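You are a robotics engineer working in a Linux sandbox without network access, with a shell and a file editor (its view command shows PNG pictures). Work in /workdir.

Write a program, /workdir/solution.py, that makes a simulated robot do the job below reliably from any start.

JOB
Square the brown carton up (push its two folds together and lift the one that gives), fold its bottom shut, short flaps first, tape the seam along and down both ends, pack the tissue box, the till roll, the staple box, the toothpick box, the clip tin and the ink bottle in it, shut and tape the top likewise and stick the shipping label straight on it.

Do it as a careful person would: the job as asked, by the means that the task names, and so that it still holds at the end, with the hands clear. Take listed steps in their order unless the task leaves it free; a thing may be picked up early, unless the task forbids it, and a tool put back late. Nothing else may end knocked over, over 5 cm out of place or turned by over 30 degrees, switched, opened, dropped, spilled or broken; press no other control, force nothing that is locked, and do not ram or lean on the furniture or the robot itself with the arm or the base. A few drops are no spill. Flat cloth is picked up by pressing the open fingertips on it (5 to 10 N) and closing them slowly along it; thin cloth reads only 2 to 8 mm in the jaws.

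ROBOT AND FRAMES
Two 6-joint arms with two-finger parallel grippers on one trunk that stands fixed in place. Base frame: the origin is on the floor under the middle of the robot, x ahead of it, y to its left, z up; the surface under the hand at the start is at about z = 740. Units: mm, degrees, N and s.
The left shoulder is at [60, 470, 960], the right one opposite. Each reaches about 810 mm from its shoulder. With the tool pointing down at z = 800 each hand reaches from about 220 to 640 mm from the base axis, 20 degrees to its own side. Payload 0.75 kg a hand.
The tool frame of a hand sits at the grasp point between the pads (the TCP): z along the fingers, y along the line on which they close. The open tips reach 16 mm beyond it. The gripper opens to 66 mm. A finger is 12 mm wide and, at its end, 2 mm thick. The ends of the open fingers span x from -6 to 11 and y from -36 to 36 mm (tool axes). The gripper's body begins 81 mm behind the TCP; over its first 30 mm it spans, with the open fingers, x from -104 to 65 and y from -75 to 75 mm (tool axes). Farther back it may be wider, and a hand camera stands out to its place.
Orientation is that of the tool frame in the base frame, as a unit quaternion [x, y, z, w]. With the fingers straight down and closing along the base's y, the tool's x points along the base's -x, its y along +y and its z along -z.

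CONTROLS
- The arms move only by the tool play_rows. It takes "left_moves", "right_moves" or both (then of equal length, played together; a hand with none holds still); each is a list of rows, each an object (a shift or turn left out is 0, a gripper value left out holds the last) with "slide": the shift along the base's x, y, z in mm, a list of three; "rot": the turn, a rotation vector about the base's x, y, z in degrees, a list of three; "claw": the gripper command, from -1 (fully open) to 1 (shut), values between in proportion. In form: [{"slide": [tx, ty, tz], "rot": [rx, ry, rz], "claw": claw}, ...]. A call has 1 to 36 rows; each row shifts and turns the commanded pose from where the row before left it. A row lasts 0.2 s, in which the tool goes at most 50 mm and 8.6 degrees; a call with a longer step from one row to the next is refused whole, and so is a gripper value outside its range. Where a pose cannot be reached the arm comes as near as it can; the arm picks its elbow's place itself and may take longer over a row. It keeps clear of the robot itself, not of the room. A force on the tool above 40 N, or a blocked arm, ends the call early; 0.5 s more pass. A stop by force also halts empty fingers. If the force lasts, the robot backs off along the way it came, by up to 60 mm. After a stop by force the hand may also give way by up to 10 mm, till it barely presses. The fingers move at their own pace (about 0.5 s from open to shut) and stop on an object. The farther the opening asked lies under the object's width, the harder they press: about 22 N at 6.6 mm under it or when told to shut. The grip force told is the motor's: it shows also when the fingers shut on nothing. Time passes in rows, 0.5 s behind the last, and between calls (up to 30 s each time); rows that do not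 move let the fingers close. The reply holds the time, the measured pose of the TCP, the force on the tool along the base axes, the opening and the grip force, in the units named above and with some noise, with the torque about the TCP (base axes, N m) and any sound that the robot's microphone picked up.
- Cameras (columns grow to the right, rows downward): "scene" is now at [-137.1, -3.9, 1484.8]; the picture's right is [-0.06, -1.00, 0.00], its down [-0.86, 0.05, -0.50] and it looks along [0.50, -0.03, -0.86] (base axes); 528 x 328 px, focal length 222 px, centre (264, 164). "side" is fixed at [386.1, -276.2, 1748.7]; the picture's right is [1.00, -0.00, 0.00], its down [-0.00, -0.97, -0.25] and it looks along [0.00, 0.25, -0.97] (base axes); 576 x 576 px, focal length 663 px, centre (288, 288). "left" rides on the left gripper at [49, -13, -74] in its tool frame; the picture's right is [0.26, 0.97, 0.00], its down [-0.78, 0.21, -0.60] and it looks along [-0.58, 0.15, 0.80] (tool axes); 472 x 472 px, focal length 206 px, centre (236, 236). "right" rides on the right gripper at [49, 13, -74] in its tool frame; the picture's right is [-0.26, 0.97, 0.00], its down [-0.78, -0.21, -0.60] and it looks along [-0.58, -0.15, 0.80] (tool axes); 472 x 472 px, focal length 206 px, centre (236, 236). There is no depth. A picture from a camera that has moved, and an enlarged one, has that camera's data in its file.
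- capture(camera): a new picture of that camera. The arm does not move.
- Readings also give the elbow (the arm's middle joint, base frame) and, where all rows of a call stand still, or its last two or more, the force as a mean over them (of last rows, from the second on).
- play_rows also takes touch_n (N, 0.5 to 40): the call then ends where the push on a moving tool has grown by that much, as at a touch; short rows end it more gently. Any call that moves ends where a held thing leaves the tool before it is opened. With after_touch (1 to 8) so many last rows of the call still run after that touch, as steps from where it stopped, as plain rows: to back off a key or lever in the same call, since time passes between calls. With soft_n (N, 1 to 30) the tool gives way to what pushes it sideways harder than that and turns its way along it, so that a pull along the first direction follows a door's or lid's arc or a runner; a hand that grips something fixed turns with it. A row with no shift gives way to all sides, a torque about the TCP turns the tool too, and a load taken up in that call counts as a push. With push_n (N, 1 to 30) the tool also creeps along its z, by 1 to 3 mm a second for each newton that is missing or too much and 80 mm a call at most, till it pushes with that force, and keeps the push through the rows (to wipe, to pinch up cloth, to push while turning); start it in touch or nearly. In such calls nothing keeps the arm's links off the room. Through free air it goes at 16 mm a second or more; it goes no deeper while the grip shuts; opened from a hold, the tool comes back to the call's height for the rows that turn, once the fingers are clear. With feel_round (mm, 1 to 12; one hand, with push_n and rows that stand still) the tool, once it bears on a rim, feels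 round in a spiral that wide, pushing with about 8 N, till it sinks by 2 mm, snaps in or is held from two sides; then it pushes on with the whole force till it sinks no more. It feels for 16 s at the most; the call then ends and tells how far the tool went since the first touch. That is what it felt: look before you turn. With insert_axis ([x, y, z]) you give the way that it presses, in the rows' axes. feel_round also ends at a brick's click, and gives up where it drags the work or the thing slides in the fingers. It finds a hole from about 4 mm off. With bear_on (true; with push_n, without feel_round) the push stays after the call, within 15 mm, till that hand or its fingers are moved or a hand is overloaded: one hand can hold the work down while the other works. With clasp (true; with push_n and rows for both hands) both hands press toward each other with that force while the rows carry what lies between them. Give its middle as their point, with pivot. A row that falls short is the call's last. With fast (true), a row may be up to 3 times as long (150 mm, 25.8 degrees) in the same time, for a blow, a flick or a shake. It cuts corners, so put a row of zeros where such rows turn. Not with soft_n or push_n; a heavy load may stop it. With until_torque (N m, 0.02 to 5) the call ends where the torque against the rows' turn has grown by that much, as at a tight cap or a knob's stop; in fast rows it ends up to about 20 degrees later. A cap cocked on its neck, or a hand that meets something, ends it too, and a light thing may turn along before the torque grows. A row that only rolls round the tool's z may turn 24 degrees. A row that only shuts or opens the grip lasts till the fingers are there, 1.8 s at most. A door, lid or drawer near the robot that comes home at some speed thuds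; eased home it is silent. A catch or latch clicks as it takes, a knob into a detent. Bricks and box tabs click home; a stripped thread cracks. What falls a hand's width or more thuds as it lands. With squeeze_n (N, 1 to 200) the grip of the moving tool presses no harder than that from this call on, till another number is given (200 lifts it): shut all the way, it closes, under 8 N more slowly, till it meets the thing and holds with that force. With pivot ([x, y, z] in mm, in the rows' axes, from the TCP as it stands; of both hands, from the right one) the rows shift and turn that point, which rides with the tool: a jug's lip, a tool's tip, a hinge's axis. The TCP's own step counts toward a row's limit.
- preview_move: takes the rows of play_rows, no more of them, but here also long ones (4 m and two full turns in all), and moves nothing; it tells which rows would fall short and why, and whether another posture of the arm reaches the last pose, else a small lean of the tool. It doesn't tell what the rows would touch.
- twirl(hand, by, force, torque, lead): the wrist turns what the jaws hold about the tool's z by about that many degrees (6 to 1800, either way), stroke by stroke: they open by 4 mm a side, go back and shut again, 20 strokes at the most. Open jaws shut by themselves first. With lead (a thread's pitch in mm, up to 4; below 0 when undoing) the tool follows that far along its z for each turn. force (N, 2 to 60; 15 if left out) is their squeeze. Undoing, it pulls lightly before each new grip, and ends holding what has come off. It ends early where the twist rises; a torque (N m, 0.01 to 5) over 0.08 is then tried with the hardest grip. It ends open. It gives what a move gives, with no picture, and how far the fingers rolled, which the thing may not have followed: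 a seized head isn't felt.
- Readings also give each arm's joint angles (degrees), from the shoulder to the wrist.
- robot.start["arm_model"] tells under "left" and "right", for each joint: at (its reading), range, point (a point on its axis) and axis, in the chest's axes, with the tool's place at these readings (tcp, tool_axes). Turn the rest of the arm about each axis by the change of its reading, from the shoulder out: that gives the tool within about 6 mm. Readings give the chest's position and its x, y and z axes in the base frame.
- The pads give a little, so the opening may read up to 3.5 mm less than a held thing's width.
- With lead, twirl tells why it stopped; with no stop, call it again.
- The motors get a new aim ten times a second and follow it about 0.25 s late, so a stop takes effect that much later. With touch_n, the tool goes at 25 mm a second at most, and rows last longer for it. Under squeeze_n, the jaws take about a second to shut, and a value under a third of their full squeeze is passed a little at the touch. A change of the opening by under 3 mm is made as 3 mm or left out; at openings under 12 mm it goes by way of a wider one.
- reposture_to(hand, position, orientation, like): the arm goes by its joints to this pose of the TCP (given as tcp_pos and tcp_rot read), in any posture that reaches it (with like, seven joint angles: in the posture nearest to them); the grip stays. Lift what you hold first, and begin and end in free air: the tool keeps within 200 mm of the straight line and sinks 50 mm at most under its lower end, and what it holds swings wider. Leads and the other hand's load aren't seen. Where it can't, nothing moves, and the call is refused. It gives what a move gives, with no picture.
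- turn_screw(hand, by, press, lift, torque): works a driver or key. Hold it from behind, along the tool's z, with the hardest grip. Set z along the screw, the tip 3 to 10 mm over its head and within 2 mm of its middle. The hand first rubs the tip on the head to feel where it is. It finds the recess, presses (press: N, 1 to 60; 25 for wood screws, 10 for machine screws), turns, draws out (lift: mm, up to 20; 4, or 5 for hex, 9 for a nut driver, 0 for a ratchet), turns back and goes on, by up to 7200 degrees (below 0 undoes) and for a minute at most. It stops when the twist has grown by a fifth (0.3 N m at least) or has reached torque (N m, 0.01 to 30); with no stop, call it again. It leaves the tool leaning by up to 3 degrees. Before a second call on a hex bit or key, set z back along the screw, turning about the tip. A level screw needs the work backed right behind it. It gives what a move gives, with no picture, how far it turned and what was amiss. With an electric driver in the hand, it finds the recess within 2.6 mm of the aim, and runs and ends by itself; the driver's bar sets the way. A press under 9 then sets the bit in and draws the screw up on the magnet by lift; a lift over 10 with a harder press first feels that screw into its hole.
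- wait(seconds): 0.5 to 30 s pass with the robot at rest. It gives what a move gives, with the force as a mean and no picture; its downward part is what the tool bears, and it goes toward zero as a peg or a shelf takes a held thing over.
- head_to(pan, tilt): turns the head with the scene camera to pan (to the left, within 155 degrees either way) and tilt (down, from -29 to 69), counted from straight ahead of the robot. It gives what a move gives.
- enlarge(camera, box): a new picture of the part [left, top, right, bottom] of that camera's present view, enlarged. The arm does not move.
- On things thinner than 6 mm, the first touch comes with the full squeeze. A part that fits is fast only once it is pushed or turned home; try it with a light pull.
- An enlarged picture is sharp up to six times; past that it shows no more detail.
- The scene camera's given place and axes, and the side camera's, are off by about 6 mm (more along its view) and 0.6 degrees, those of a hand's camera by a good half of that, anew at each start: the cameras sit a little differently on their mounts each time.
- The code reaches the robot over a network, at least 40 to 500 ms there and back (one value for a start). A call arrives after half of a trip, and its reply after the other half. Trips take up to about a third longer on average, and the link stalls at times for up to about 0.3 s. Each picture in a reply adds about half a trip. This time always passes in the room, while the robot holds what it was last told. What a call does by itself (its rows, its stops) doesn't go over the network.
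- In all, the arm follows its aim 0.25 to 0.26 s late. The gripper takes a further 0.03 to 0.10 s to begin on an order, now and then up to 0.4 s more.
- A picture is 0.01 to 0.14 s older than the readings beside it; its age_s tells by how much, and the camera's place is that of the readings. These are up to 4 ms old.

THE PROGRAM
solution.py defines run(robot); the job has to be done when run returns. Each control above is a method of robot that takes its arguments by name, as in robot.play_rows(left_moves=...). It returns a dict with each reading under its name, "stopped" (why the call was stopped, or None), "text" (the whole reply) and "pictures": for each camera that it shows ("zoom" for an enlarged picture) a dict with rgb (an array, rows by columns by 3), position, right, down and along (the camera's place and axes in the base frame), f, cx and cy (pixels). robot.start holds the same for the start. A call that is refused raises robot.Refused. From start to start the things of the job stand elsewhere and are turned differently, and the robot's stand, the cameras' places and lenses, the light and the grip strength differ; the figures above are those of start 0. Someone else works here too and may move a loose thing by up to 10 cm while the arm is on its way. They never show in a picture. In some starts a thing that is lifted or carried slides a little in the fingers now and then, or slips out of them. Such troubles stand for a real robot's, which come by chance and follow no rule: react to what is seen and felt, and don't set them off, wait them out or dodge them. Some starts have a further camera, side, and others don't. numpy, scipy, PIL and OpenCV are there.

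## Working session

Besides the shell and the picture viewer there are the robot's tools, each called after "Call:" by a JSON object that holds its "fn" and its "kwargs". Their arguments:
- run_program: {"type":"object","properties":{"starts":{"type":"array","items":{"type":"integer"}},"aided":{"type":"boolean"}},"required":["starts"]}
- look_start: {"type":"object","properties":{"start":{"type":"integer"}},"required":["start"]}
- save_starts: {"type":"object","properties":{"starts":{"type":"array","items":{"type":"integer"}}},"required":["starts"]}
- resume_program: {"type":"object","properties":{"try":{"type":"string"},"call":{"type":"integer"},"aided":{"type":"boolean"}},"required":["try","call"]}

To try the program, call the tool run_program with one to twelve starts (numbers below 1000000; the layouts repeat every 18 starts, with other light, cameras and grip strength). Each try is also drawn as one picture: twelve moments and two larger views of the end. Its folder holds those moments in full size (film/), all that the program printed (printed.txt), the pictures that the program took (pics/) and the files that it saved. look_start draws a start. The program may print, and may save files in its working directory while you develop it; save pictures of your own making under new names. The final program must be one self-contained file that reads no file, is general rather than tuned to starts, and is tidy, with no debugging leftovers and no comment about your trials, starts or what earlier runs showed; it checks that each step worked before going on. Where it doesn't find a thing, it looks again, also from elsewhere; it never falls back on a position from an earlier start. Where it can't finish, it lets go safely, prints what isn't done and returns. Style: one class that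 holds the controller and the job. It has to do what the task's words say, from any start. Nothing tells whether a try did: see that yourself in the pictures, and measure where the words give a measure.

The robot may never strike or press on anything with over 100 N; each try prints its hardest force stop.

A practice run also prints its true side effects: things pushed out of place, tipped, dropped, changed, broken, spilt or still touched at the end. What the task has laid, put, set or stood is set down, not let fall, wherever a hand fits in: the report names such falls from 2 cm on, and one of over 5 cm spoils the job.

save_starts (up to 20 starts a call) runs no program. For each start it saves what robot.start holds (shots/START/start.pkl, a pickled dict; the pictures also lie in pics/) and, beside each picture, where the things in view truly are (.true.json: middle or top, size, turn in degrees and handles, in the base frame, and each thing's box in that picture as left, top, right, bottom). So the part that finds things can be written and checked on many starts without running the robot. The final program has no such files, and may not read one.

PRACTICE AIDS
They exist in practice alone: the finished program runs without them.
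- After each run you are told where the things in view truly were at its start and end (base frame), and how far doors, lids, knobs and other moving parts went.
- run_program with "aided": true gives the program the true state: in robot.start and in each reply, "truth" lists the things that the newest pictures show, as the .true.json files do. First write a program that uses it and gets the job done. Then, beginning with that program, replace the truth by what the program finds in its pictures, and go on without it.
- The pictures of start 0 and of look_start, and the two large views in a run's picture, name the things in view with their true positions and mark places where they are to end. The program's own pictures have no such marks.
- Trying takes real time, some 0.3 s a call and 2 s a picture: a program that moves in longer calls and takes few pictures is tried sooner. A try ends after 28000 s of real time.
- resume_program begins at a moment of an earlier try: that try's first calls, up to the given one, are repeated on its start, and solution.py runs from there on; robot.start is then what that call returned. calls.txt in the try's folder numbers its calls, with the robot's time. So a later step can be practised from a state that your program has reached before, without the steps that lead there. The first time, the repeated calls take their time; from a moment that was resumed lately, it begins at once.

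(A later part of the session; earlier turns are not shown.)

```bash
cd /workdir && cat src/8_pack.py
```

```text
    # ---- turning the carton over and packing it ----

    def lay_down(self):
        """Clasps the carton's ends and rolls it onto its back wall; the left fingertips are the pivot."""
        box, frames, paths = self.box, [], {}
        for roll, lift in ((0, 0), (0, 18), *((roll, 22) for roll in range(15, 91, 15)), (90, 0)):
            middle = box.middle + np.maximum(0, (420, self.gun[1] + 322, 0) - box.middle) * roll / 90
            frames.append((vec(*middle[:2], TABLE + 131 * cos(roll) + 84 * sin(roll) + lift), box.R @ Rx(-roll)))
        for h, opening, rolls in (("left", 0, (0, -20)), ("right", 48, (-6, 4))):
            out, ways = side(h) * X, []
            for roll, lean in product(rolls, (78, 84)):
                R = Rx(roll) @ leaning(-out, lean, -side(h) * Y)
                poses = [tip_at(middle + B @ (out * (LONG + BOARD + 1) + (0, -45, 10)), (B if opening else box.R) @ R)
                         for middle, B in frames]
                poses = [backed(poses[0], 20), *poses, backed(poses[-1], 20)]
                ways.append((-lean, poses, poses))
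            del self.things["carton"]
            paths[h] = self.choose(h, "clasp the carton", ways, opening=opening)
            self.expect(*box.upper)
            self.go(h, paths[h][0], opening)
        self.settle(*HANDS, within=2)
        self.make_sure("carton", self.find_box)
        self.follow({h: paths[h][1:2] for h in HANDS}, step=6)
        self.push = {h: -side(h) * box.R[:, 0] * 8 for h in HANDS}
        self.stay(*HANDS)
        self.follow({h: paths[h][2:-1] for h in HANDS}, step=10, swing=4, hold=1)
        self.ease()
        self.follow({h: paths[h][-1:] for h in HANDS}, step=8)
        self.box = Box(frames[-1][0], box.R @ Rx(90), lower=(90,) * 4)
        self.expect(0, 0, 0, 0)
        self.park(*HANDS)
        self.find_box(box)

    def turn_over(self):
        for _ in range(4):
            with suppress(Moved):
                self.lay_down()
            if lies(self.box):
                return self.stand_at(PACKING_PLACE)
        raise Trouble("the carton does not turn over")

    def grasps(self, name, place, slew=0):
        """A thing's place with each yaw at which the jaws can take it, or slew it round a little, and the cost of that."""
        if is_round(self.forms[name]):
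            return [(0, place + (0, 0, spin, 0)) for spin in range(0, 360, 20)]
        spins = [0] if slew and name == "ink bottle" else (0, 180)
        return [(abs(off) * 2, place + (0, 0, spin + off, 0)) for spin in spins for off in {-slew, 0, slew}]

    def plan_carry(self, h, name, ends, tilts, rise):
        """The places at which a hand takes and leaves one of the goods, and its tilt; the ends are (cost, place)."""
        shape, good, ways = self.things.pop(name), self.forms[name], []
        slew, where = 0.7 * (66 - good.width) * (len(tilts) > 1), dict(want=14, least=3, touching=("table", "goods board"))
        for tilt in tilts:
            takes = [(cost, [take, moved(take, 85 * Z)], place)
                     for cost, place in self.grasps(name, self.goods[name], slew) for take in [taking(good, *place, tilt)]]
            a, start = self.rate(h, takes, opening=min(66, good.width + 26), **where)
            headlong = 40 * (good.tumble[1] > 0 and not rights(good, tilt))
            puts = [(cost + headlong * cos(place[2] - heading(put[0] - shoulder(h))), [moved(put, rise), put], place)
                    for cost, place in ends if a < np.inf for put in [putting(good, *place, tilt)]]
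            b, end = self.rate(h, puts, opening=good.width + 9, **where)
            ways.append((a + b + abs(tilt) / 5 - 200 * rights(good, tilt), start, end, tilt))
        self.things[name] = shape
        cost, *way = min(ways, key=first)
        if cost == np.inf:
            raise NoWay(f"the {h} hand finds no way to carry the {name}")
        return way

    def take(self, h, name, place, tilt):
        """Lifts one of the goods; tells the pose in which it was gripped."""
        good = self.forms[name]
        take, jaws = taking(good, *place, tilt), min(66, good.width + 26)
        self.go(h, moved(take, 60 * Z), jaws)
        self.move(h, *moved(take, (good.depth + 25) * Z), step=15)
        self.doubt[name] += 1
        place = place + self.look_closer(h, name, self.goods[name])
        self.doubt[name] += 1
        take = taking(good, *place, tilt)
        self.move(h, *moved(take, (good.depth + 9) * Z), step=15)
        self.settle(h)
        free = not self.move(h, *take, step=9) and norm(self.pose(h)[0] - take[0]) < 8
        if free:
            self.settle(h, within=2.5, tries=1)
        if not free or abs(self.grip(h, 0, 10) + 1 - good.width) > 5:
            self.grip(h, jaws)
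            self.shift(h, 60 * Z, step=15)
            raise Moved(f"the fingers miss the {name}")
        del self.things[name]
        self.held[h] = carried(good_balls(good, *place), -take[0] @ take[1], take[1].T)
        self.move(h, *moved(take, 85 * Z), step=15)
        return take

    def put(self, h, name, pose, rise):
        self.move(h, *moved(pose, 22 * Z), step=15)
        self.settle(h)
        self.move(h, *pose, step=6)
        self.unload(h)
        width = self.forms[name].width
        arrived = self.opening(h) > width - 8
        self.grip(h, width + 9)
        self.shift(h, rise, step=15)
        if not arrived:
            raise Moved(f"the {name} has slipped out of the hand")
        self.doubt[name] = 0

    def carry(self, h, name, ends, tilts=(-48, -36, -25, -12, 0, 15, 30, 40, 48), rise=70 * Z):
        """Takes one of the goods to the best of some places."""
        start, end, tilt = self.plan_carry(h, name, ends, tilts, rise)
        put, take = putting(self.forms[name], *end, tilt), self.take(h, name, start, tilt)
        try:
            self.go(h, moved(put, rise))
        except Trouble:
            self.go(h, moved(take, 85 * Z))
            self.put(h, name, take, 70 * Z)
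            self.note_good(name, start)
            raise
        self.settle(h, within=3)
        self.put(h, name, put, rise)
        if rights(self.forms[name], tilt):
            self.forms[name] = GOODS[name]
        self.note_good(name, end)

    def pass_on(self, h, name):
        """Sets one of the goods down beside the carton, as the right hand can take it."""
        good, spots = GOODS[name], []
        for along, across in product(range(-170, -261, -15), range(-150, 61, 30)):
            x, y, _ = self.on_top(along, across)
            if x > self.edge + 60 and self.floor_room([(0, 0)], (x, y, 0), name) > good.size[0] / 2 + 15:
                for yaw in range(0, 360, 20):
                    qs = [self.inverse("right", *taking(good, x, y, yaw, TABLE + up, STOWING_TILT)) for up in (0, 85)]
                    if min(map(slack, qs)) > 4:
                        room = self.room("right", qs, 66, ("table", name)).min()
                        spots.append((max(0, 25 - room) ** 2 / 5 + max(0, 20 - slack(qs[0])), vec(x, y, yaw, TABLE)))
        if is_round(good):
            spots = {tuple(spot[:2]): (cost, spot) for cost, spot in sorted(spots, key=first, reverse=True)}.values()
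        spins = range(0, 360, 20 if is_round(good) else 180)
        self.carry(h, name, [(cost, spot + (0, 0, spin, 0)) for cost, spot in spots if cost < 80 for spin in spins])

    def set_aside(self, name, wanted, gap):
        """The left hand takes one of the goods away from another, to the free part of the table."""
        spots = [(x, y) for x, y in product(self.edge + np.arange(110, 330, 30), range(330, 481, 30))
                 if self.floor_room([(0, 0)], (x, y, 0), name) > 55 and self.between(wanted, (x, y)) > gap + 50]
        self.carry("left", name, [(-min(260, self.between(wanted, spot)) / 5, vec(*spot, yaw, TABLE))
                                  for spot in spots for yaw in (-30, 0, 30, 150, 180, 210)])

    def between(self, name, place):
        return norm(self.goods[name][:2] - place[:2])

    def draw_near(self, name):
        """Presses the left fingertips on a far box and draws it toward the arm."""
        (x, y, yaw, foot), (a, b, c), ways = self.goods[name], self.forms[name].size, []
        out = vec(x, y, 0) - shoulder("left")
        C, rim = Rz(heading(out)), border(a / 2, b / 2)
        for aside, tilt in product(range(-45, 46, 15), (36, 44, 52)) if norm(out[:2]) > 590 and c <= b else ():
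            spot, by = vec(x, y, foot + c) + C[:, 0] * (b / 2 - 14), -50 * C @ Rz(aside)[:, 0]
            if min(self.floor_room(rim, (x, y, yaw) + by * k, name, "goods board") for k in (0.5, 1, 1.3)) > 2:
                poses = [tip_at(spot + d, C @ leaning(X, tilt, Y), HEEL) for d in (45 * Z, 0, by, by + 45 * Z)]
                uneven = np.std([self.floor(*(x, y) + by[:2] + Rz(yaw)[:2, :2] @ p) for p in rim])
                ways.append((tilt / 5 + abs(aside) / 10 + 3 * uneven, poses, poses))
        poses = self.choose("left", f"draw the {name}", ways, least=3, opening=6, touching=(name, "goods board", "table"))
        self.go("left", poses[0], 6)
        self.settle("left")
        off = self.look_closer("left", name, self.goods[name])[[0, 1, 3]]
        self.move("left", *moved(poses[1], off), step=8)
        self.push["left"] = -6 * Z - 2 * C[:, 0]
        self.stay("left")
        self.move("left", *moved(poses[2], off), step=6, hold=1)
        self.ease()
        self.move("left", *poses[3])

    def berth(self, name):
        (along, across, yaw), on = GOODS[name].berth, GOODS[name].on
        foot = TABLE + 2 * BOARD + (self.forms[on].size[2] if on else 0)
        return vec(*self.on_top(along, across)[:2], heading(self.box.R[:, 0]) + yaw, foot)

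    def stow(self, name):
        if self.forms[name].tumble[1]:
            raise NoWay(f"the {name} has fallen over")
        self.carry("right", name, [(0, self.berth(name))], [STOWING_TILT], Z * (TABLE + 205 - self.berth(name)[3]))
        self.packed.append(name)
        del self.things[name]

    def pack_next(self):
        """Stows the next of the goods, or else does what brings that nearer."""
        name, *later = (name for name in GOODS if name not in self.packed)
        around = sorted((self.between(name, self.goods[other]), other) for other in later)
        steps = [(self.stow, name), (self.pass_on, "left", name), (self.pass_on, "right", name), (self.draw_near, name)]
        for step, *args in steps + [(self.set_aside, other, name, gap) for gap, other in around if gap < 210]:
            with suppress(NoWay):
                return step(*args)
        raise Trouble(f"no hand reaches the {name}")

    def in_carton(self, name):
        """Whether the right hand sees the colour of one of the goods in the open carton."""
        view = self.glance("right", self.on_top(0, 0, 250), self.box.middle)
        self.park("right")
        places = spots(view, likeness(view, *good_colours(GOODS[name])), TABLE + 40)
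        return any((np.abs((p - self.box.middle) @ self.box.R) < (LONG, SHORT, FLAP)).all() for p in places)

    def account_for(self, name):
        """Finds one of the goods that is still to be packed; it may have been upset, or have slipped into the carton."""
        with suppress(Trouble):
            return self.find_good(name)
        if self.doubt[name] and self.in_carton(name):
            return self.packed.append(name)
        self.doubt[name] = 2
        self.find_good(name)

    def pack(self):
        for _ in range(30):
            self.park(*HANDS)
            self.find_box()
            for name in GOODS.keys() - self.packed:
                self.account_for(name)
            if len(self.packed) == len(GOODS):
                return
            self.bring(PACKING_PLACE)
            with suppress(Moved):
                self.pack_next()
        raise Trouble("the goods do not stay in the fingers")
```

```bash
cd /workdir && cat src/1_math.py src/3_motion.py
```

```text
import math
from collections import namedtuple
from contextlib import suppress
from itertools import cycle, product

import cv2
import numpy as np
from scipy.ndimage import gaussian_filter1d, grey_dilation, maximum_filter1d
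from scipy.optimize import least_squares
from scipy.spatial.distance import cdist
from scipy.spatial.transform import Rotation

HANDS = ("left", "right")
TABLE, MAT, FEED = 740.0, 748.0, 823.0
TIP = 16.0


def vec(*v):
    return np.array(v, float)


X, Y, Z = np.eye(3)
TOE, HEEL = vec(-6, 0, TIP), vec(6, 0, TIP)


def first(pair):
    return pair[0]


def norm(v):
    return float(np.linalg.norm(v))


def unit(v):
    return np.asarray(v, float) / np.linalg.norm(v)


def cos(a):
    return math.cos(math.radians(a))


def sin(a):
    return math.sin(math.radians(a))


def heading(v):
    return math.degrees(math.atan2(v[1], v[0]))


def wrap(a, period=360.0):
    return (a + period / 2) % period - period / 2


def turn(v):
    """Rotation matrix of a rotation vector in degrees."""
    return cv2.Rodrigues(np.radians(np.asarray(v, float)))[0]


def turn_of(R):
    return np.degrees(Rotation.from_matrix(R).as_rotvec())


def Rx(a):
    c, s = cos(a), sin(a)
    return np.array([[1, 0, 0], [0, c, -s], [0, s, c]])


def Ry(a):
    c, s = cos(a), sin(a)
    return np.array([[c, 0, s], [0, 1, 0], [-s, 0, c]])


def Rz(a):
    c, s = cos(a), sin(a)
    return np.array([[c, -s, 0], [s, c, 0], [0, 0, 1]])


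def axes(z, y):
    """The frame with this z axis whose y axis is nearest to y."""
    z = unit(z)
    y = unit(y - z * (y @ z))
    return np.column_stack([np.cross(y, z), y, z])


def leaning(toward, tilt, y):
    """Tool axes that point down and, by the tilt, along a level direction."""
    return axes(toward * sin(tilt) - Z * cos(tilt), y)


def tip_at(p, R, point=(0, 0, TIP)):
    """The tool pose that has a point of the tool at p."""
    return p - R @ point, R


def moved(pose, by):
    return pose[0] + by, pose[1]


def backed(pose, by):
    return moved(pose, -by * pose[1][:, 2])


# Arm kinematics. A posture is the six moving joints in degrees.

UPPER = math.hypot(60, 300)
UPPER_BEND = math.degrees(math.atan2(60, 300))
FORE = 300.0
PALM = 199.7
JOINT_RANGE = np.array([[-175, 175], [-104, 70], [2, 178], [-175, 175], [-105, 126], [-175, 175]], float)
PARK = vec(-15, -17, 108, 0, 89, 0)
JOINT_FRICTION = vec(0.22, 0.55, 0.42, 0.3, 0.14, 0.28)
JOINT_STIFFNESS = vec(70, 215, 190, 25, 70, 10) * 1000 * math.pi / 180


def side(hand):
    return 1 if hand == "right" else -1


def shoulder(hand):
    return vec(60, -470 * side(hand), 960)


def chain(hand, q, foot=np.eye(3)):
    """Elbow, wrist, TCP and tool axes of a posture; foot is the tilt of the arm's mount."""
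    g = side(hand)
    waist = foot @ Rz(g * q[0])
    elbow = shoulder(hand) + waist @ Ry(q[1]) @ vec(60, 0, 300)
    fore = waist @ Ry(q[1] + q[2] - 90)
    wrist = elbow + fore[:, 0] * FORE
    R = fore @ Rx(g * q[3]) @ Ry(q[4]) @ Rx(g * q[5]) @ Ry(90)
    return elbow, wrist, wrist + R[:, 2] * PALM, R


def inverse(hand, p, R, near=None, foot=np.eye(3)):
    """The posture for a tool pose (the one nearest to near), or None out of reach."""
    g = side(hand)
    d, R = (p - R[:, 2] * PALM - shoulder(hand)) @ foot, foot.T @ R
    span = norm(d)
    if not 20 < span < UPPER + FORE - 0.5:
        return None
    lift = math.degrees(math.acos((UPPER ** 2 + span ** 2 - FORE ** 2) / (2 * UPPER * span)))
    bend = 180 - math.degrees(math.acos((UPPER ** 2 + FORE ** 2 - span ** 2) / (2 * UPPER * FORE)))
    q1 = math.degrees(math.atan2(math.hypot(d[0], d[1]), d[2])) - lift - UPPER_BEND
    q2 = bend + UPPER_BEND
    M = (Rz(heading(d)) @ Ry(q1 + q2 - 90)).T @ R @ Ry(-90)
    q = vec(g * heading(d), q1, q2, g * heading((-M[2, 0], M[1, 0])),
            math.degrees(math.acos(max(-1, min(1, M[0, 0])))), g * heading((M[0, 2], M[0, 1])))
    if near is None:
        return q
    both = [q, q * (1, 1, 1, 1, -1, 1) + (0, 0, 0, 180, 0, 180)]
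    return min((near + wrap(c - near) for c in both), key=lambda c: np.abs(c - near).sum())


def margin(q):
    """Degrees that are left to the nearest joint limit."""
    return -99.0 if q is None else float(min((q - JOINT_RANGE[:, 0]).min(), (JOINT_RANGE[:, 1] - q).min()))


def sag(hand, q):
    """How far the soft joints give under the arm's own weight."""
    elbow, wrist, tcp, _ = chain(hand, q)
    out = Rz(side(hand) * q[0])[:, 0]
    e, w, t = ((p - shoulder(hand)) @ out for p in (elbow, wrist, tcp))
    return vec(0, (e + 1.2 * w + 0.8 * t) * 0.95e-3, (1.2 * (w - e) + 0.8 * (t - e)) * 0.92e-3, 0, 0, 0)


def wind_up(hand, q, force, point):
    """How far the joints' commands must lead for a point of the tool to exert a force."""
    g = side(hand)
    elbow, wrist, tcp, R = chain(hand, q)
    across = Rz(g * q[0])[:, 1]
    fore = unit(wrist - elbow)
    pivots = np.array([shoulder(hand), shoulder(hand), elbow, wrist, wrist, wrist])
    spins = np.array([g * Z, across, across, g * fore, turn(g * q[3] * fore) @ across, g * R[:, 2]])
    return np.cross(spins, tcp + R @ point - pivots) @ force / JOINT_STIFFNESS


def slack(q):
    """Degrees that are left to a joint limit, a stretched or folded elbow or a straight wrist."""
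    return -99.0 if q is None else min(margin(q), q[2] - 24, 168 - q[2], q[4] - 8)


def hand_balls(hand, opening):
    """Balls that fill the gripper, in the tool's axes; the first FINGER_BALLS fill the fingers' ends."""
    finger = ((3.5, 2, 12, 3), (6.5, 5, 0, 4.5), (9.5, 9, -14, 6.5), (12.5, 13.5, -30, 9), (16, 18, -50, 12),
              (14, 18, -68, 12))
    return np.array([(i * x, j * (opening / 2 + y), z, r) for x, y, z, r in finger for i in (-1, 1) for j in (-1, 1)]
                    + [(x, y, -87, 13) for x in (-7, 7) for y in range(-63, 64, 21)]
                    + [(-12, 0, -116, 24), (-52, 0, -116, 18), (-90, 0, -120, 29), (50, 13 * side(hand), -80, 14),
                       (35, 13 * side(hand), -95, 10), (0, 0, -150, 31), (0, 0, -180, 33), (0, 0, -205, 33)])


FINGER_BALLS = 16


def arm_balls(hand, q, foot, tool):
    """The balls of a tool, and of the arm that holds it, in the base frame."""
    elbow, wrist, tcp, R = chain(hand, q, foot)
    part = np.linspace(0.15, 1, 7)[:, None]
    middles = np.vstack([tcp + tool[:, :3] @ R.T, wrist + (elbow - wrist) * part,
                         shoulder(hand) + (elbow - shoulder(hand)) * part[1::2]])
    return np.column_stack([middles, np.r_[tool[:, 3], [34] * 7, [45] * 3]])


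Trouble, NoWay, Moved = RuntimeError, NotImplementedError, InterruptedError


class Packer:
    """The controller and the job."""

    def __init__(self, robot):
        self.robot = robot
        self.last = robot.start
        self.zero = {h: np.zeros(6) for h in HANDS}
        self.foot = {h: np.eye(3) for h in HANDS}
        self.things = {"table": [standing(700, 0, 0, (1100, 3000, 100), TABLE - 100)],
                       "trunk": [standing(-110, 0, 0, (600, 1240, 93)), standing(-150, 0, 0, (160, 200, 900))]}
        self.held, self.load, self.point = {}, {}, {}
        self.aim, self.goal, self.posture, self.lag, self.trim, self.push = {}, {}, {}, {}, {}, {}
        self.goods, self.forms, self.doubt, self.packed = {}, dict(GOODS), dict.fromkeys(GOODS, 0), []
        self.mount = {"scene": np.zeros(6)}
        self.gains = {}
        for h in HANDS:
            self.unload(h)
            self.resync(h)
            (p, R), camera = self.pose(h), view_of(robot.start["pictures"][h])
            self.mount[h] = np.r_[(camera.p - p) @ R, turn_of(R.T @ camera.R)]

    # ---- motion ----

    def call(self, name, **args):
        reply = getattr(self.robot, name)(**args)
        if "left_tcp_pos" in reply:
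            self.last = reply
        return reply

    def forward(self, h, q):
        return chain(h, q, self.foot[h])[2:]

    def inverse(self, h, p, R, near=None):
        return inverse(h, p, R, near, self.foot[h])

    def joints(self, h):
        """The true posture: the readings put right by the calibration."""
        coarse = np.delete(vec(*self.last[h + "_joint angles"]), 2)
        R = Rotation.from_quat(self.last[h + "_tcp_rot"]).as_matrix()
        fine = inverse(h, vec(*self.last[h + "_tcp_pos"]), R, coarse)
        return (coarse if fine is None or np.abs(fine - coarse).max() > 2 else fine) + self.zero[h]

    def pose(self, h):
        return self.forward(h, self.joints(h))

    def tip(self, h):
        p, R = self.pose(h)
        return p + R @ self.point[h]

    def opening(self, h):
        return float(self.last[h + "_opening"])

    def unload(self, h):
        """Takes the hand to be empty."""
        self.held[h], self.load[h], self.point[h] = np.zeros((0, 4)), np.zeros((2, 3)), vec(0, 0, TIP)

    def resync(self, h):
        """Take the arm's command to be where it stands."""
        q = self.joints(h)
        self.posture[h], self.goal[h] = q, self.forward(h, q)
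        self.lag[h], self.trim[h], self.push[h] = np.zeros(6), np.zeros(6), np.zeros(3)
        self.aim[h] = chain(h, q - self.zero[h] - sag(h, q))[2:]

    def row_to(self, h, q):
        """The step of the command that brings the arm to a true posture."""
        self.lag[h] = np.clip(self.lag[h] + 1.5 * (q - self.posture[h]), -JOINT_FRICTION, JOINT_FRICTION)
        self.posture[h] = q
        lead = self.lag[h] + self.trim[h] + wind_up(h, q, self.push[h], self.point[h]) + wind_up(h, q, *self.load[h])
        p, R = chain(h, q - self.zero[h] - sag(h, q) + lead)[2:]
        slide, rot = p - self.aim[h][0], turn_of(R @ self.aim[h][1].T)
        k = min(1.0, 49.5 / max(norm(slide), 1e-9), 8.5 / max(norm(rot), 1e-9))
        self.aim[h] = (self.aim[h][0] + k * slide, turn(k * rot) @ self.aim[h][1])
        return {"slide": (k * slide).tolist(), "rot": (k * rot).tolist()}

    def play(self, postures, jaws=None, hold=0, **options):
        """Runs through lists of postures, one a row; tells why it was stopped, if it was."""
        count = len(next(iter(postures.values())))
        postures = {h: list(qs) + [qs[-1]] * hold for h, qs in postures.items()}
        for first in range(0, count + hold, 36):
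            rows = {h: [self.row_to(h, q) for q in qs[first:first + 36]] for h, qs in postures.items()}
            for h, opening in (jaws or {}).items():
                rows[h][0]["claw"] = 1 - 2 * min(opening, 66) / 66
            reply = self.call("play_rows", **{h + "_moves": r for h, r in rows.items()}, **options)
            if reply["stopped"]:
                for h in postures:
                    self.resync(h)
                    if len(self.held[h]) and "left the tool" in reply["stopped"]:
                        self.unload(h)
                        raise Moved(f"a thing has slipped out of the {h} hand")
                return reply["stopped"]
        for h in postures:
            self.goal[h] = self.forward(h, self.posture[h])
        return None

    def trace(self, paths, step=25.0, swing=6.0):
        """Postures along straight lines through lists of tool poses."""
        at = {h: self.goal[h] for h in paths}
        out = {h: [self.posture[h]] for h in paths}
        for poses in zip(*paths.values()):
            legs = {h: (p - at[h][0], turn_of(R @ at[h][1].T)) for h, (p, R) in zip(paths, poses)}
            n = math.ceil(max(1e-3, *(max(norm(d) / step, norm(r) / swing) for d, r in legs.values())))
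            for h, (d, r) in legs.items():
                for k in range(1, n + 1):
                    q = self.inverse(h, at[h][0] + d * k / n, turn(r * k / n) @ at[h][1], out[h][-1])
                    if margin(q) < -1:
                        raise Trouble(f"the {h} arm does not reach {np.round(at[h][0] + d * k / n)}")
                    out[h].append(q)
            at = dict(zip(paths, poses))
        return {h: qs[1:] for h, qs in out.items()}

    def follow(self, paths, step=25.0, swing=6.0, **options):
        return self.play(self.trace(paths, step, swing), **options)

    def move(self, h, p=None, R=None, opening=None, **options):
        pose = (self.goal[h][0] if p is None else p, self.goal[h][1] if R is None else R)
        return self.follow({h: [pose]}, jaws=None if opening is None else {h: opening}, **options)

    def shift(self, h, d, **options):
        return self.move(h, self.goal[h][0] + d, **options)

    def stay(self, *hands, hold=1):
        return self.play({h: [self.posture[h]] for h in hands}, hold=hold)

    def ease(self, *hands):
        """From their next move on, these hands (or both) push no more."""
        for h in hands or HANDS:
            self.push[h] = np.zeros(3)

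    def grip(self, h, opening, squeeze=None):
        """Sets the jaws to an opening in mm, or shuts them with a squeeze in N."""
        self.play({h: [self.posture[h]]}, jaws={h: opening}, hold=2, **({"squeeze_n": squeeze} if squeeze else {}))
        return self.opening(h)

    def pinch_flap(self, h):
        """Lets a flap come into line with the pads before they press on it; tells whether they hold it."""
        self.grip(h, 4)
        return self.grip(h, 0, 14) > 0.8

    def release_flap(self, h, opening):
        """A fingertip's edge may have dug into the card; a light pinch of the relaxed flap frees it."""
        self.grip(h, 12)
        self.grip(h, 2)
        self.grip(h, opening)

    def settle(self, *hands, within=1.5, tries=3):
        """In free air, corrects the command till the tool stands at its goal."""
        for _ in range(tries):
            off = [h for h in hands if norm(self.pose(h)[0] - self.goal[h][0]) > within]
            if not off:
                break
            for h in off:
                miss = self.posture[h] - self.joints(h)
                lag = np.where(np.abs(miss) > 0.12, 0.8 * np.sign(miss) * JOINT_FRICTION, self.lag[h])
                self.trim[h] = np.clip(self.trim[h] + 0.8 * miss, -6, 6)
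                self.lag[h] = lag
            self.play({h: [self.posture[h]] for h in off})

    def touch_down(self, *hands, most=16):
        """Lowers hands in small steps till they bear on something."""
        for _ in range(most // 2):
            was = {h: self.tip(h)[2] for h in hands}
            self.follow({h: [moved(self.goal[h], -2 * Z)] for h in hands})
            for h in was:
                if was[h] - self.tip(h)[2] < 0.5 and self.pose(h)[0][2] - self.goal[h][0][2] > 2:
                    self.goal[h] = moved(self.goal[h], Z * (self.pose(h)[0] - self.goal[h][0]))
                    self.posture[h] = self.inverse(h, *self.goal[h], self.posture[h])
                    hands = [other for other in hands if other != h]
            if not hands:
                return True
        return False

    def swing_to(self, targets, **options):
        """Takes arms through free air to postures, by their joints."""
        n = 1
        for h, q in targets.items():
            way = [self.forward(h, self.posture[h] + (q - self.posture[h]) * k / 8) for k in range(9)]
            for (p0, R0), (p1, R1) in zip(way, way[1:]):
                n = max(n, math.ceil(8 * max(norm(p1 - p0) / 40, norm(turn_of(R1 @ R0.T)) / 7.5)))
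        return self.play({h: [self.posture[h] + (q - self.posture[h]) * k / n for k in range(1, n + 1)]
                          for h, q in targets.items()}, **options)

    # ---- planning ----

    def balls(self, h, q=None, opening=None):
        tool = np.vstack([hand_balls(h, self.opening(h) if opening is None else opening), self.held[h]])
        return arm_balls(h, self.posture[h] if q is None else q, self.foot[h], tool)

    def room(self, h, postures, opening=None, touching=(), others=None):
        """The least clearance of an arm in each posture. Fingers and what they hold may be touching some things."""
        tool = np.vstack([hand_balls(h, self.opening(h) if opening is None else opening), self.held[h]])
        balls = np.array([arm_balls(h, q, self.foot[h], tool) for q in postures])
        flat = balls.reshape(-1, 4)
        gap = gaps(flat, [b for name, bs in self.things.items() if name not in touching for b in bs])
        arms = [self.balls(HANDS[h == "left"], q) for q in others or [None]]
        gap = np.minimum(gap.reshape(len(postures), -1).min(1), [apart(a, b) - 12 for a, b in zip(balls, cycle(arms))])
        touched = [b for name in touching for b in self.things.get(name, [])]
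        if touched:
            body = np.delete(balls, np.r_[:FINGER_BALLS, len(tool) - len(self.held[h]):len(tool)], 1)
            gap = np.minimum(gap, gaps(body.reshape(-1, 4), touched).reshape(len(postures), -1).min(1))
        return gap

    def rate(self, h, ways, want=20.0, least=0.0, **where):
        """Of ways, each (cost, poses, key), the whole cost and the key of the cheapest that is in reach and clear."""
        rated = []
        for cost, poses, key in ways:
            qs = [None]
            for pose in poses:
                qs.append(self.inverse(h, *pose, qs[-1]))
                if slack(qs[-1]) < 2:
                    break
            else:
                tight = max(0, 20 - min(map(slack, qs[1:])))
                rated.append((cost + tight ** 2 / 12 + np.abs(qs[1] - self.posture[h]).max() / 60, qs[1:], key))
        best = (np.inf, None)
        for cost, qs, key in sorted(rated, key=first):
            if cost > best[0]:
                break
            room = self.room(h, qs, **where).min()
            cost += 60 * (max(0, want - room) / (want - least)) ** 2
            if room > least and cost < best[0]:
                best = (cost, key)
        return best

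    def choose(self, h, what, ways, **how):
        cost, key = self.rate(h, ways, **how)
        if cost == np.inf:
            raise NoWay(f"the {h} hand finds no way to {what}")
        return key

    def route(self, h, q):
        """Postures by which an arm gets to q clear of everything."""
        def lifted(q):
            p, R = self.forward(h, q)
            home = unit((shoulder(h) - p) * (1, 1, 0))
            shifts = [-R[:, 2] * 60] + [Z * a + home * b for a, b in ((60, 20), (130, -10), (130, 60), (70, 130), (220, 140))]
            return [[]] + [[c] for c in (self.inverse(h, p + d, R, q) for d in shifts) if slack(c) > 0]

        start = self.posture[h]
        ends = self.room(h, [start, q])
        routes = [[start] + a + via + b + [q] for via in ([], [PARK]) for a in lifted(start) for b in lifted(q)]
        best = (np.inf, None)
        for way in sorted(routes, key=lambda w: sum(norm((a - b)[:5] * (3, 3, 2, 1, 1)) for a, b in zip(w, w[1:]))):
            qs = np.vstack([np.linspace(a, b, 2 + int(np.abs((a - b) * (9, 9, 8, 3, 3, 2)).max() / 20))
                            for a, b in zip(way, way[1:])])
            gone = np.r_[0, np.cumsum(np.linalg.norm(np.diff([self.forward(h, c)[0] for c in qs], axis=0), axis=1))]
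            need = np.minimum(25, np.minimum(ends[0] + gone / 6, ends[1] + (gone[-1] - gone) / 6) - 3)
            lack = (need - self.room(h, qs)).max()
            if lack <= 0:
                return way[1:]
            best = min(best, (lack, way), key=first)
        if best[0] > 15:
            raise NoWay(f"the {h} arm finds no clear way")
        return best[1][1:]

    def go(self, h, pose, opening=None):
        """Takes an arm through free air to a tool pose or a posture."""
        q = self.inverse(h, *pose) if len(pose) == 2 else pose
        if margin(q) < 0:
            raise Trouble(f"the {h} arm does not reach {np.round(pose[0])}")
        for via in self.route(h, q):
            if self.swing_to({h: via}, jaws=None if opening is None or via is not q else {h: opening}):
                raise Trouble(f"the {h} arm was stopped on its way")
        if np.abs(self.trim[h] + q - self.joints(h)).max() > 2:
            self.resync(h)
            self.swing_to({h: q})

    def park(self, *hands):
        for h in hands:
            if np.abs(self.posture[h] - PARK).max() > 1:
                self.go(h, PARK)
```

```bash
cd /workdir && cat src/2_shapes.py src/4_look.py
```

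```text
# Shapes. A block is (axes, middle, half sizes); balls are rows of x, y, z, radius.

LONG, SHORT, FLAP, BOARD = 105.0, 80.0, 80.0, 3.5
HINGE = (50.5, 47.0, 50.5, 47.0)
FRONT, RIGHT, BACK, LEFT = range(4)
FOLDING_PLACE, PACKING_PLACE = (380, -200, -75), (420, -400, -95)


Box = namedtuple("Box", "middle R corner upper lower", defaults=(90.0, (0, 0, 0, 0), (0, 0, 0, 0)))


def panels(box):
    """The carton's blocks: wall, upper flap and lower flap of each side. Flaps count inward."""
    a, b = X * LONG, Rz(box.corner)[:, 0] * SHORT
    blocks = []
    for k, (at, along) in enumerate(((-b, a), (a, b), (b, -a), (-a, -b))):
        S, half = box.R @ Rz(heading(along)), norm(along)
        at = box.middle + box.R @ at - S[:, 1] * BOARD / 2
        blocks.append((S, at, vec(half, BOARD / 2, HINGE[k])))
        for end, fold in ((1, box.upper[k]), (-1, box.lower[k])):
            F = S @ Rx(-end * fold)
            blocks.append((F, at + end * (S[:, 2] * HINGE[k] + F[:, 2] * FLAP / 2), vec(half - 3, BOARD / 2, FLAP / 2)))
    return blocks


def lying(x, y, yaw, corner=2.0):
    """The carton lying on its front wall, whose middle is at x, y."""
    R = Rz(yaw) @ Rx(90)
    return Box(vec(x, y, TABLE + BOARD) + R @ Rz(corner)[:, 0] * SHORT, R, corner)


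def upright(x, y, yaw, corner=90.0):
    return Box(vec(x, y, TABLE + HINGE[FRONT] + FLAP), Rz(yaw), corner)


def measures(box):
    return vec(*box.middle[:2], heading(box.R[:, 0]), box.corner, *box.upper)


def remeasured(box, x, y, yaw, corner, *upper):
    """The carton in the same attitude with other measures."""
    z = TABLE + BOARD + SHORT * sin(corner) if lies(box) else box.middle[2]
    return Box(vec(x, y, z), Rz(yaw - heading(box.R[:, 0])) @ box.R, corner, upper, box.lower)


def folded(box, k, fold):
    return box._replace(upper=(*box.upper[:k], fold, *box.upper[k + 1:]))


def lies(box):
    return box.R[2, 2] < 0.7


def flat_carton(*place):
    return panels(lying(*place))


def on_flap(box, k, along, out, fold=None):
    """A point in an upper flap at some fold, and the flap's axes: along the hinge, inward, outward."""
    F, middle, _ = panels(box if fold is None else folded(box, k, fold))[3 * k + 1]
    return middle + F @ (along, 0, out - FLAP / 2), F


def pinching(box, k, along, out, slant, flip, fold=None):
    """The tool pose that has an upper flap between the fingertips; the tool slants along the hinge."""
    p, F = on_flap(box, k, along, out, fold)
    return tip_at(p, F @ leaning(X, slant, flip * Y))


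def standing(x, y, yaw, size, foot=TABLE):
    return Rz(yaw), vec(x, y, foot + size[2] / 2), vec(*size) / 2


def round_thing(x, y, radius, height, foot):
    return [standing(x, y, yaw, (1.92 * radius, 0.8 * radius, height), foot) for yaw in (0, 45, 90, 135)]


# Goods in the order of packing: colour, size, width and depth of the grip, berth in the carton, what is under it there,
# and the turn by which it has tumbled.
Good = namedtuple("Good", "colour size width depth berth on tumble", defaults=(None, (0, 0, 0)))
GOODS = {"staple box": Good("yellow", (64, 38, 26), 38, 14, (-51, -28, 223)),
         "toothpick box": Good("blue", (60, 34, 30), 34, 15, (-51, -28, 223), "staple box"),
         "tissue box": Good("green", (70, 46, 40), 46, 16, (54, 28, 47)),
         "clip tin": Good("red", (48, 48, 28), 48, 15, (54, 28, 47), "tissue box"),
         "till roll": Good("white", (45, 45, 57), 45, 16, (-61, 39, 133)),
         "ink bottle": Good("ink", (32, 32, 63), 18, 11, (5, -49, 257))}
STOWING_TILT = 28


def is_round(good):
    return good.size[0] == good.size[1]


def tumbled(good):
    """The ways in which one of the goods may lie after a fall: pitched over, or on its side."""
    a, b, c = good.size
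    ways = [good._replace(size=(c, b, a), width=b, depth=min(27, a / 2 + 4), tumble=(0, 90, 0))]
    return ways if is_round(good) else ways + [good._replace(size=(a, c, b), width=c, tumble=(90, 0, 0))]


def good_blocks(good, x, y, yaw, foot):
    size = good.size
    return round_thing(x, y, size[0] / 2, size[2], foot) if is_round(good) else [standing(x, y, yaw, size, foot)]


def good_balls(good, x, y, yaw, foot):
    (a, b, _), r = good.size, min(good.size) / 2
    return carried(np.array([(i * (a / 2 - r), j * (b / 2 - r), r, r + 2) for i in (-1, 1) for j in (-1, 1)]),
                   vec(x, y, foot), Rz(yaw))


def taking(good, x, y, yaw, foot, tilt):
    """The tool pose that has one of the goods between the fingertips."""
    return tip_at(vec(x, y, foot + good.size[2] - good.depth), Rz(yaw) @ leaning(X, tilt, Y))


def rights(good, tilt):
    """Whether a thing has pitched over and a hand that takes it at this tilt can stand it up."""
    return good.tumble[1] > 0 and tilt < -30


def putting(good, x, y, yaw, foot, tilt):
    """The tool pose that sets down what was taken at a tilt."""
    if rights(good, tilt):
        return tip_at(vec(x, y, foot + good.size[0] / 2), Rz(yaw) @ leaning(X, tilt + 90, Y))
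    return taking(good, x, y, yaw, foot, tilt)


# The tape gun's axes: x toward its nose, y against the way it tapes, z away from the side on which it lies.
GRIP, ROLLER, REEL, NOSE = vec(-90, -17, 0), vec(141.5, -50, 0), vec(38, 8.8, 0), vec(153.5, -50, -29)
GUN_MIDDLE, GUN_WEIGHT = vec(20, -8, 0), 4.0
GUN_BALLS = np.array([(*(REEL + Rz(a)[:, 0] * 30), 29) for a in range(0, 360, 45)] + [(x, -17, 0, 14) for x in (-140, -40)]
                     + [(x, y, z, 12) for x, y in (ROLLER[:2], (118, -28), (105, -45)) for z in (-17, 0, 17)])

# The gun's way: the roller's place along, across and over the carton's top, the gun's lean, and its push ahead and down.
PASSING = ((140, 15, 80, 20), (0, 15, 80, 22), (-140, 10, 76, 29), (-142, 0, -10, 14), (-138, 0, -43, 8))
TO_THE_END = ((-128, 0, -41, 6),)
UP_THE_END = tuple((-120.5, *step, 3, 0) for step in ((0, -41, 6), (3, -30, 6), (3, -18, 7), (3, -7, 8)))
OVER_THE_EDGE = ((-126, 0, -5, 10), (-128, 8, 68, 26), (-90, 8, 68, 18), (-90, 4, 40, 12), (-90, 0, 17, 8))
ALONG_THE_SEAM = tuple((along, 0, 12, 8, 0, 7) for along in (-90, -80, *range(-56, 95, 25)))
ROUND_THE_EDGE = ((94, 0, 16, 8), (106, 0, 26, 25), (122, 0, 22, 55), (134, 0, 6, 74), (132, 0, -12, 80))
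DOWN_THE_END = tuple((120.5, 0, up, 80, -4.5, 0) for up in (-12, -22, -32, -41))
TAPING = ((TO_THE_END, UP_THE_END), (OVER_THE_EDGE, ALONG_THE_SEAM), (ROUND_THE_EDGE, DOWN_THE_END))
CUTTING = tuple((120.5, 0, -41, lean, -3, 0) for lean in (65, 52, 45, 38, 31, 25))


def gun_blocks(p, R):
    parts = [standing(-87, -17, 0, (130, 22, 32), -16), *round_thing(*REEL[:2], 55, 54, -29),
             *round_thing(*ROLLER[:2], 12, 54, -29), standing(112, -32, 0, (36, 30, 54), -29)]
    return [(R @ S, p + R @ middle, half) for S, middle, half in parts]


def holding_gun(p, R, angle, back=0.0, high=0.0):
    """The tool pose that holds the gun at p, R by its handle, with the fingers at an angle to it."""
    return tip_at(p + R @ (GRIP + (-back, 0, 7 + high)), R @ axes(vec(cos(angle), 0, -sin(angle)), Y), (0, 0, 3))


# The label: how deep it is pinched, the fingertips' way off the feeder, and their way along and over the carton's top.
PINCH = 16
PEELING = ((0, 0, 35), (0, -20, 60), (0, -35, 100))
LAYING = ((-29, 80), (-29, 56), (-35, 40), (-39, 25), (-40, 14))


def border(a, b):
    """Points along the border of a rectangle with these half sides."""
    return np.array([(x, y) for x in np.linspace(-a, a, 2 + int(a / 8)) for y in np.linspace(-b, b, 2 + int(b / 8))
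                     if abs(x) == a or abs(y) == b])


def carried(balls, p, R):
    return np.column_stack([p + balls[:, :3] @ R.T, balls[:, 3]])


# Squaring up: the corner's angle, how far the front wall is lifted, the hands' tilts, and their push.
SQUARING = ((2, 0, 26, 33, 0), (7, 0, 26, 33, 15), (16, 0, 26, 32, 13), (28, 0, 26, 30, 7), (42, 0, 26, 28, 4),
            (55, 0, 26, 26, 3), (60, 5, 27, 25, 2), (70, 12, 30, 25, 2), (80, 20, 35, 25, 2), (90, 26, 42, 25, 2),
            (100, 30, 48, 25, 2), (110, 34, 52, 26, 2), (120, 42, 54, 30, 2), (130, 53, 56, 40, 2),
            (135, 57, 58, 45, 2))
EASING = ((130, 53, 56, 40, 1), (120, 42, 54, 30, 1), (110, 32, 52, 25, 0.7), (100, 20, 48, 25, 0.7),
          (92, 8, 44, 25, 0.5), (85, 3, 42, 25, 0))
# Standing it up: how far it is rolled, and the part of its way that it has gone.
STANDING = ((0, 0), (15, 0.1), (30, 0.25), (45, 0.45), (60, 0.7), (75, 0.9), (90, 1))


def at_folds(place, corner, lift, left_tilt, right_tilt, off=0.0):
    """The tool poses that have the fingertips at the two folds of the lying carton."""
    u, v, _ = Rz(place[2]).T
    foot = vec(*place[:2], TABLE + BOARD) + u * LONG - v * 20
    left = foot - u * (2 * LONG * cos(lift) + off) + Z * 2 * LONG * sin(lift)
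    right = foot + u * (2 * SHORT * cos(corner - lift) + off) + Z * 2 * SHORT * sin(corner - lift)
    return {"left": tip_at(left, leaning(u, left_tilt, v), TOE), "right": tip_at(right, leaning(-u, right_tilt, -v), TOE)}


def gaps(balls, blocks):
    """The distance from each ball to the nearest block."""
    R, middle, half = map(np.array, zip(*blocks))
    local = (balls[:, :3] @ np.concatenate(R, 1)).reshape(len(balls), -1, 3) - np.einsum("bi,bij->bj", middle, R)
    out = np.abs(local) - half
    return (np.linalg.norm(np.maximum(out, 0), axis=2) + np.minimum(out.max(2), 0)).min(1) - balls[:, 3]


def apart(a, b):
    return (cdist(a[:, :3], b[:, :3]) - a[:, 3:] - b[:, 3]).min()

    # ---- looking ----

    def mounted(self, camera, view, q=None):
        """A view with its camera's place put right by the calibration."""
        if camera == "scene":
            return nudged(view, self.mount[camera])
        p, R = self.forward(camera, self.joints(camera) if q is None else q)
        return view._replace(p=p + R @ self.mount[camera][:3], R=R @ turn(self.mount[camera][3:]))

    def see(self, camera):
        return self.mounted(camera, view_of(self.call("capture", camera=camera)["pictures"][camera], self.gains.get(camera, 1)))

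    def zoom(self, middle, reach):
        """An enlarged view from the head that shows so many mm above and below a point."""
        wide = nudged(self.wide, self.mount["scene"])
        size = 2 * wide.centre + 1
        half = size * min(0.5, wide.f * reach / ((middle - wide.p) @ wide.R[:, 2]) / size[1])
        at = np.clip(project(wide, middle), half, size - half)
        reply = self.call("enlarge", camera="scene", box=[int(round(c)) for c in (*(at - half), *(at + half))])
        return self.mounted("scene", view_of(reply["pictures"]["zoom"], self.gains["scene"]))

    def eye_pose(self, h, eye, target, roll):
        """The tool pose in which the hand's camera sees a target from a place, clear of the fingers."""
        R = axes(target - eye, Rz(roll)[:, 0]) @ Rx(-12) @ turn(self.mount[h][3:]).T
        return eye - R @ self.mount[h][:3], R

    def glance(self, h, eye, target):
        ways = [(0, [pose], pose) for roll in range(0, 360, 30) for pose in [self.eye_pose(h, eye, target, roll)]]
        self.go(h, self.choose(h, "have a look", ways), 66)
        return self.see(h)

    def spot_carton(self):
        """Finds the flat carton from the head: its place and an enlarged view of it."""
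        for pan, tilt in ((-10, 50), (-25, 45), (5, 45)):
            self.call("head_to", pan=pan, tilt=tilt)
            picture = self.call("capture", camera="scene")["pictures"]["scene"]
            self.gains["scene"] = balance(view_of(picture), level_grid((600, -100), 300, TABLE, 10) * (1, 2, 1))
            self.wide = view_of(picture, self.gains["scene"])
            place = find_flat_carton(self.wide)
            if place is not None:
                return place, self.zoom(vec(*place[:2], TABLE) + Rz(place[2])[:, 0] * SHORT, 190)
        raise Trouble("the flat carton is not to be seen")

    def calibrate(self):
        """Finds the errors of the joints' readings and the cameras' mounts from views of the flat carton."""
        place, view = self.spot_carton()
        middle = vec(*place[:2], TABLE) + Rz(place[2])[:, 0] * SHORT
        self.things["sheet"] = [standing(middle[0] + 330, middle[1], 0, (200, 600, 400))]
        self.things["unseen"] = [standing(600, 0, 0, (900, 2000, 110))]
        sightings = [("scene", None, view, register(view, place))]
        dice = np.random.default_rng(1)
        for h in HANDS:
            postures = []
            for _ in range(3000):
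                eye = middle + dice.uniform((-200, -50, 230), (30, 300, 380)) * (1, -side(h), 1)
                q = self.inverse(h, *self.eye_pose(h, eye, middle, dice.uniform(-180, 180)))
                if slack(q) > 12 and abs(q[3]) < 85 and abs(q[5]) < 130 and q[2] < 140 and self.room(h, [q])[0] > 30:
                    postures.append(q)
            if len(postures) < 10:
                raise Trouble(f"the {h} hand cannot look at the carton")
            spread, picked = np.array(postures) * (2, 1.5, 1, 1, 1.5, 0.5), [0]
            while len(picked) < 10:
                picked.append(cdist(spread, spread[picked]).min(1).argmax())
            for q in sorted((postures[k] for k in picked), key=lambda q: q[5]):
                self.go(h, q)
                if h not in self.gains:
                    self.gains[h] = balance(self.see(h), level_grid(middle, 90, TABLE, 10), BROWN)
                view = self.see(h)
                sightings.append((h, self.joints(h) - self.zero[h], view, register(view, place)))
            self.park(h)
        del self.things["unseen"]
        self.adjust(place, [s for s in sightings if s[3]])

    def adjust(self, place, sightings):
        """Fits the calibration and the carton's place to the poses from which the cameras saw it."""
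        if any(sum(s[0] == c for s in sightings) < n for c, n in (("scene", 1), ("left", 5), ("right", 5))):
            raise Trouble("the cameras do not show the flat carton well enough")
        given, pivot = dict(self.mount), vec(*place[:2], TABLE)
        play = {c: np.diag(vec(0.7, 0.7, 0.7, 0.2, 0.2, 0.2) ** 2) * (c != "scene") for c in given}
        weights = [np.linalg.cholesky(np.linalg.inv(spread + play[c])).T for c, _, _, (_, spread) in sightings]
        usual = np.r_[[50] * 3, [5] * 3, [0.5] * 3, ([1.2, 1, 1, 2.5, 2, 2.5] + [3] * 3 + [0.3] * 5) * 2]

        def misses(x):
            self.mount["scene"] = x[3:9]
            for h, own in zip(HANDS, x[9:].reshape(2, -1)):
                self.zero[h], self.mount[h] = own[:6], given[h] + own[6:12]
                self.foot[h] = turn([own[12] + 0.45 * side(h), own[13] + 0.2, 0])
            out = [x / usual]
            for weight, (camera, q, view, (seen, _)) in zip(weights, sightings):
                view = self.mounted(camera, view, None if q is None else q + self.zero[camera])
                p, R = pivot + vec(*x[:2], 0) + Rz(x[2]) @ (seen.p - pivot), Rz(x[2]) @ seen.R
                out.append(weight @ np.r_[view.p - p, turn_of(view.R @ R.T)])
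            return np.concatenate(out)

        x = least_squares(misses, np.zeros(37), loss="soft_l1", f_scale=2).x
        misses(x)
        self.flat = place + x[:3]
        self.box = lying(*self.flat)
        for h in HANDS:
            aim = self.aim[h]
            self.resync(h)
            self.aim[h] = aim

    def views(self, near, reach):
        """Views in which to look for a thing: where it should be, all over the table, and from the idle hands."""
        yield self.zoom(near, reach)
        for y in sorted((200, -150, -500), key=lambda y: abs(y - near[1])):
            yield self.zoom(vec(470, y, TABLE + 50), 280)
        for h in HANDS:
            if np.abs(self.posture[h] - PARK).max() < 1:
                view = self.glance(h, vec(400, -260 * side(h), 1130), vec(470, -200 * side(h), TABLE))
                self.park(h)
                yield view

    def locate(self, name, view, shape, guesses, spread, tint=None):
        """The best fit of a thing's shape from some guesses. The other things and the arms may hide it."""
        solids = solids_of([b for other, bs in self.things.items() if other not in ("table", "sheet", name) for b in bs])
        balls = np.vstack([arm_balls(h, self.joints(h), self.foot[h], hand_balls(h, self.opening(h))) for h in HANDS])
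        fits = (fit(view, shape, guess, spread, tint, (solids, balls)) for guess in guesses)
        return max(fits, key=first, default=(0.0, None, 0.0))

    def seek(self, name, near, *looks):
        """The place of a thing; where that is not near its known one, a second look is aimed at it."""
        place = self.search(name, near, *looks)
        return place if norm(place[:2] - near[:2]) < 50 else self.search(name, place, *looks)

    def search(self, name, near, shapes, foot, colours):
        """The place of a thing that stands on the table, and the number of its shape.

        Its shapes, the likeliest first, are its solids, the marks at which it shows its colour, and the yaws to try."""
        for view in self.views(vec(*near[:2], MAT + 30), 170):
            tint, fits = likeness(view, *colours), []
            for k, (solids, marks, yaws) in enumerate(shapes):
                likely = [p for p in spots(view, tint, foot(*near[:2]) + marks[0][2]) if self.edge - 20 < p[0] < 790][:6]
                guesses = [(*(p - Rz(yaw) @ mark)[:2], yaw) for p, mark, yaw in product(likely, marks, yaws)]
                quality, place, _ = self.locate(name, view, lambda x: at_place(solids, *x, foot(*x[:2])), guesses,
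                                                (8, 8, 12 if len(yaws) > 1 else 0.01), tint)
                if quality > {"label": 0.6, "tape gun": 0.45}.get(name, 0.38 if k else 0.33):
                    fits.append((quality - (k > 0) * (0.04 + norm(place[:2] - near[:2]) / 3000), vec(*place, k)))
            if fits:
                return max(fits, key=first)[1]
        raise Trouble(f"the {name} is not to be seen")

    def floor(self, x, y):
        boards = [b for name, bs in self.things.items() if name.endswith("board") for b in bs]
        return MAT if not boards or gaps(np.array([(x, y, MAT - 4, 0)]), boards)[0] < 0 else TABLE

    def find_label(self):
        self.label = self.seek("label", self.label, [([LABEL, FEEDER], [(0, 0, 0)], ALL_ROUND)], lambda x, y: FEED, ["white"])[:3]
        x, y, _ = self.label + Rz(self.label[2]) @ (0, 27, 0)
        self.things["label"] = [standing(x, y, self.label[2], (120, 116, FEED - MAT), MAT), standing(*self.label, (76, 114, 1), FEED)]

    def find_gun(self):
        self.gun = self.seek("tape gun", self.gun, [(GUN, [REEL + 24 * Z], ALL_ROUND)], lambda x, y: MAT + 29, ["red"])[:3]
        self.things["tape gun"] = gun_blocks(vec(*self.gun[:2], MAT + 29), Rz(self.gun[2]))

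    def find_good(self, name):
        """Finds one of the goods; after a slip or two misses, also how it lies."""
        good = GOODS[name]
        forms = [good] + tumbled(good) if self.doubt[name] > 1 else [self.forms[name]]
        x, y, yaw, k = self.seek(name, self.goods[name], [good_shape(form) for form in forms], self.floor, good_colours(good))
        self.forms[name] = forms[int(k)]
        self.note_good(name, vec(x, y, yaw, self.floor(x, y)))

    def note_good(self, name, place):
        self.goods[name], self.things[name] = place, good_blocks(self.forms[name], *place)

    def look_closer(self, h, name, place):
        """How far one of the goods is off a place, as the hand over it sees it."""
        view, good = self.see(h), self.forms[name]
        quality, x, _ = self.locate(name, view, lambda x: at_place(good_solids(good), *x), [place + (0, 0, 0, up) for up in (-5, 0, 5)],
                                    (5, 5, 0.01 if is_round(good) else 4, 3), likeness(view, *good_colours(good)))
        if quality < 0.27 or norm(x - place) > 18:
            raise Moved(f"the {name} has been moved")
        return x - place

    def find_board(self, name, near, size):
        view = self.zoom(vec(*near[:2], MAT), 220)
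        _, place, _ = self.locate(name, view, lambda x: at_place([slab(0, 0, *size, 0, MAT - TABLE)], *x, TABLE), [near],
                               (14, 14, 6), likeness(view, "card", "grey"))
        self.things[name] = [standing(*place, (*size, MAT - TABLE))]

    def fit_box(self, view, box, shifts=(0,), turns=(0,), spread=(12, 12, 5, 5, 6)):
        guesses = [measures(box) + (*off, 0, 0, 0, 0, 0) for off in product(shifts, shifts, turns)]
        quality, x, length = self.locate("carton", view, lambda x: solids_of(panels(remeasured(box, *x))), guesses,
                                 (*spread[:4], *[0.01 if lies(box) else spread[4]] * 4), likeness(view, "card", "grey"))
        return quality, remeasured(box, *x), length

    def find_box(self, *or_else, flaps=()):
        """Finds the carton as it is expected, or else in one of some other attitudes; some flaps may stand anyhow."""
        for view in self.views(self.box.middle, 215):
            for shifts, turns, enough in (((-8, 8), [0], 0.52), (range(-100, 101, 50), (-25, 0, 25), 0.4)):
                quality, box, length = max((self.fit_box(view, box, shifts, turns) for box in (self.box, *or_else)), key=first)
                for k, fold in product(flaps, (0, 20, 38, 56, 88)):
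                    other = self.fit_box(view, folded(box, k, fold), spread=(3, 3, 2, 2, 6))
                    if other[2] > length + (35 if k == BACK else 80):
                        quality, box, length = other
                if quality > enough:
                    self.box = box
                    return self.expect(*box.upper)
        raise Trouble("the carton is not to be seen")

    def find_flat(self, *corners):
        self.box = lying(*self.flat, self.box.corner)
        self.find_box(*(lying(*self.flat, corner) for corner in corners))
        self.flat = vec(*panels(self.box)[0][1][:2], heading(self.box.R[:, 0]))

    def make_sure(self, name, find):
        """Looks again at a thing that a hand is about to touch, as far as the arm does not hide it."""
        was = self.things[name]
        with suppress(Trouble):
            find()
        if np.median([norm(a[1] - b[1]) for a, b in zip(was, self.things[name])]) > 8:
            raise Moved(f"the {name} has been moved")

    def survey(self):
        """Finds the table's edge and all that stands beside the carton."""
        self.edge = table_edge(self.mounted("scene", self.wide), -170)
        self.label, self.gun = self.flat + (0, 300, 0), self.flat - (0, 380, 0)
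        self.find_label()
        self.find_gun()
        self.gun_home, middle = self.gun, self.label - Rz(self.label[2]) @ (0, 80, 0)
        self.find_board("gun board", self.gun, (330, 150))
        self.find_board("goods board", middle, (230, 340))
        for name in GOODS:
            self.goods[name] = middle - Rz(middle[2]) @ (0, 60, 0)
            self.find_good(name)
```

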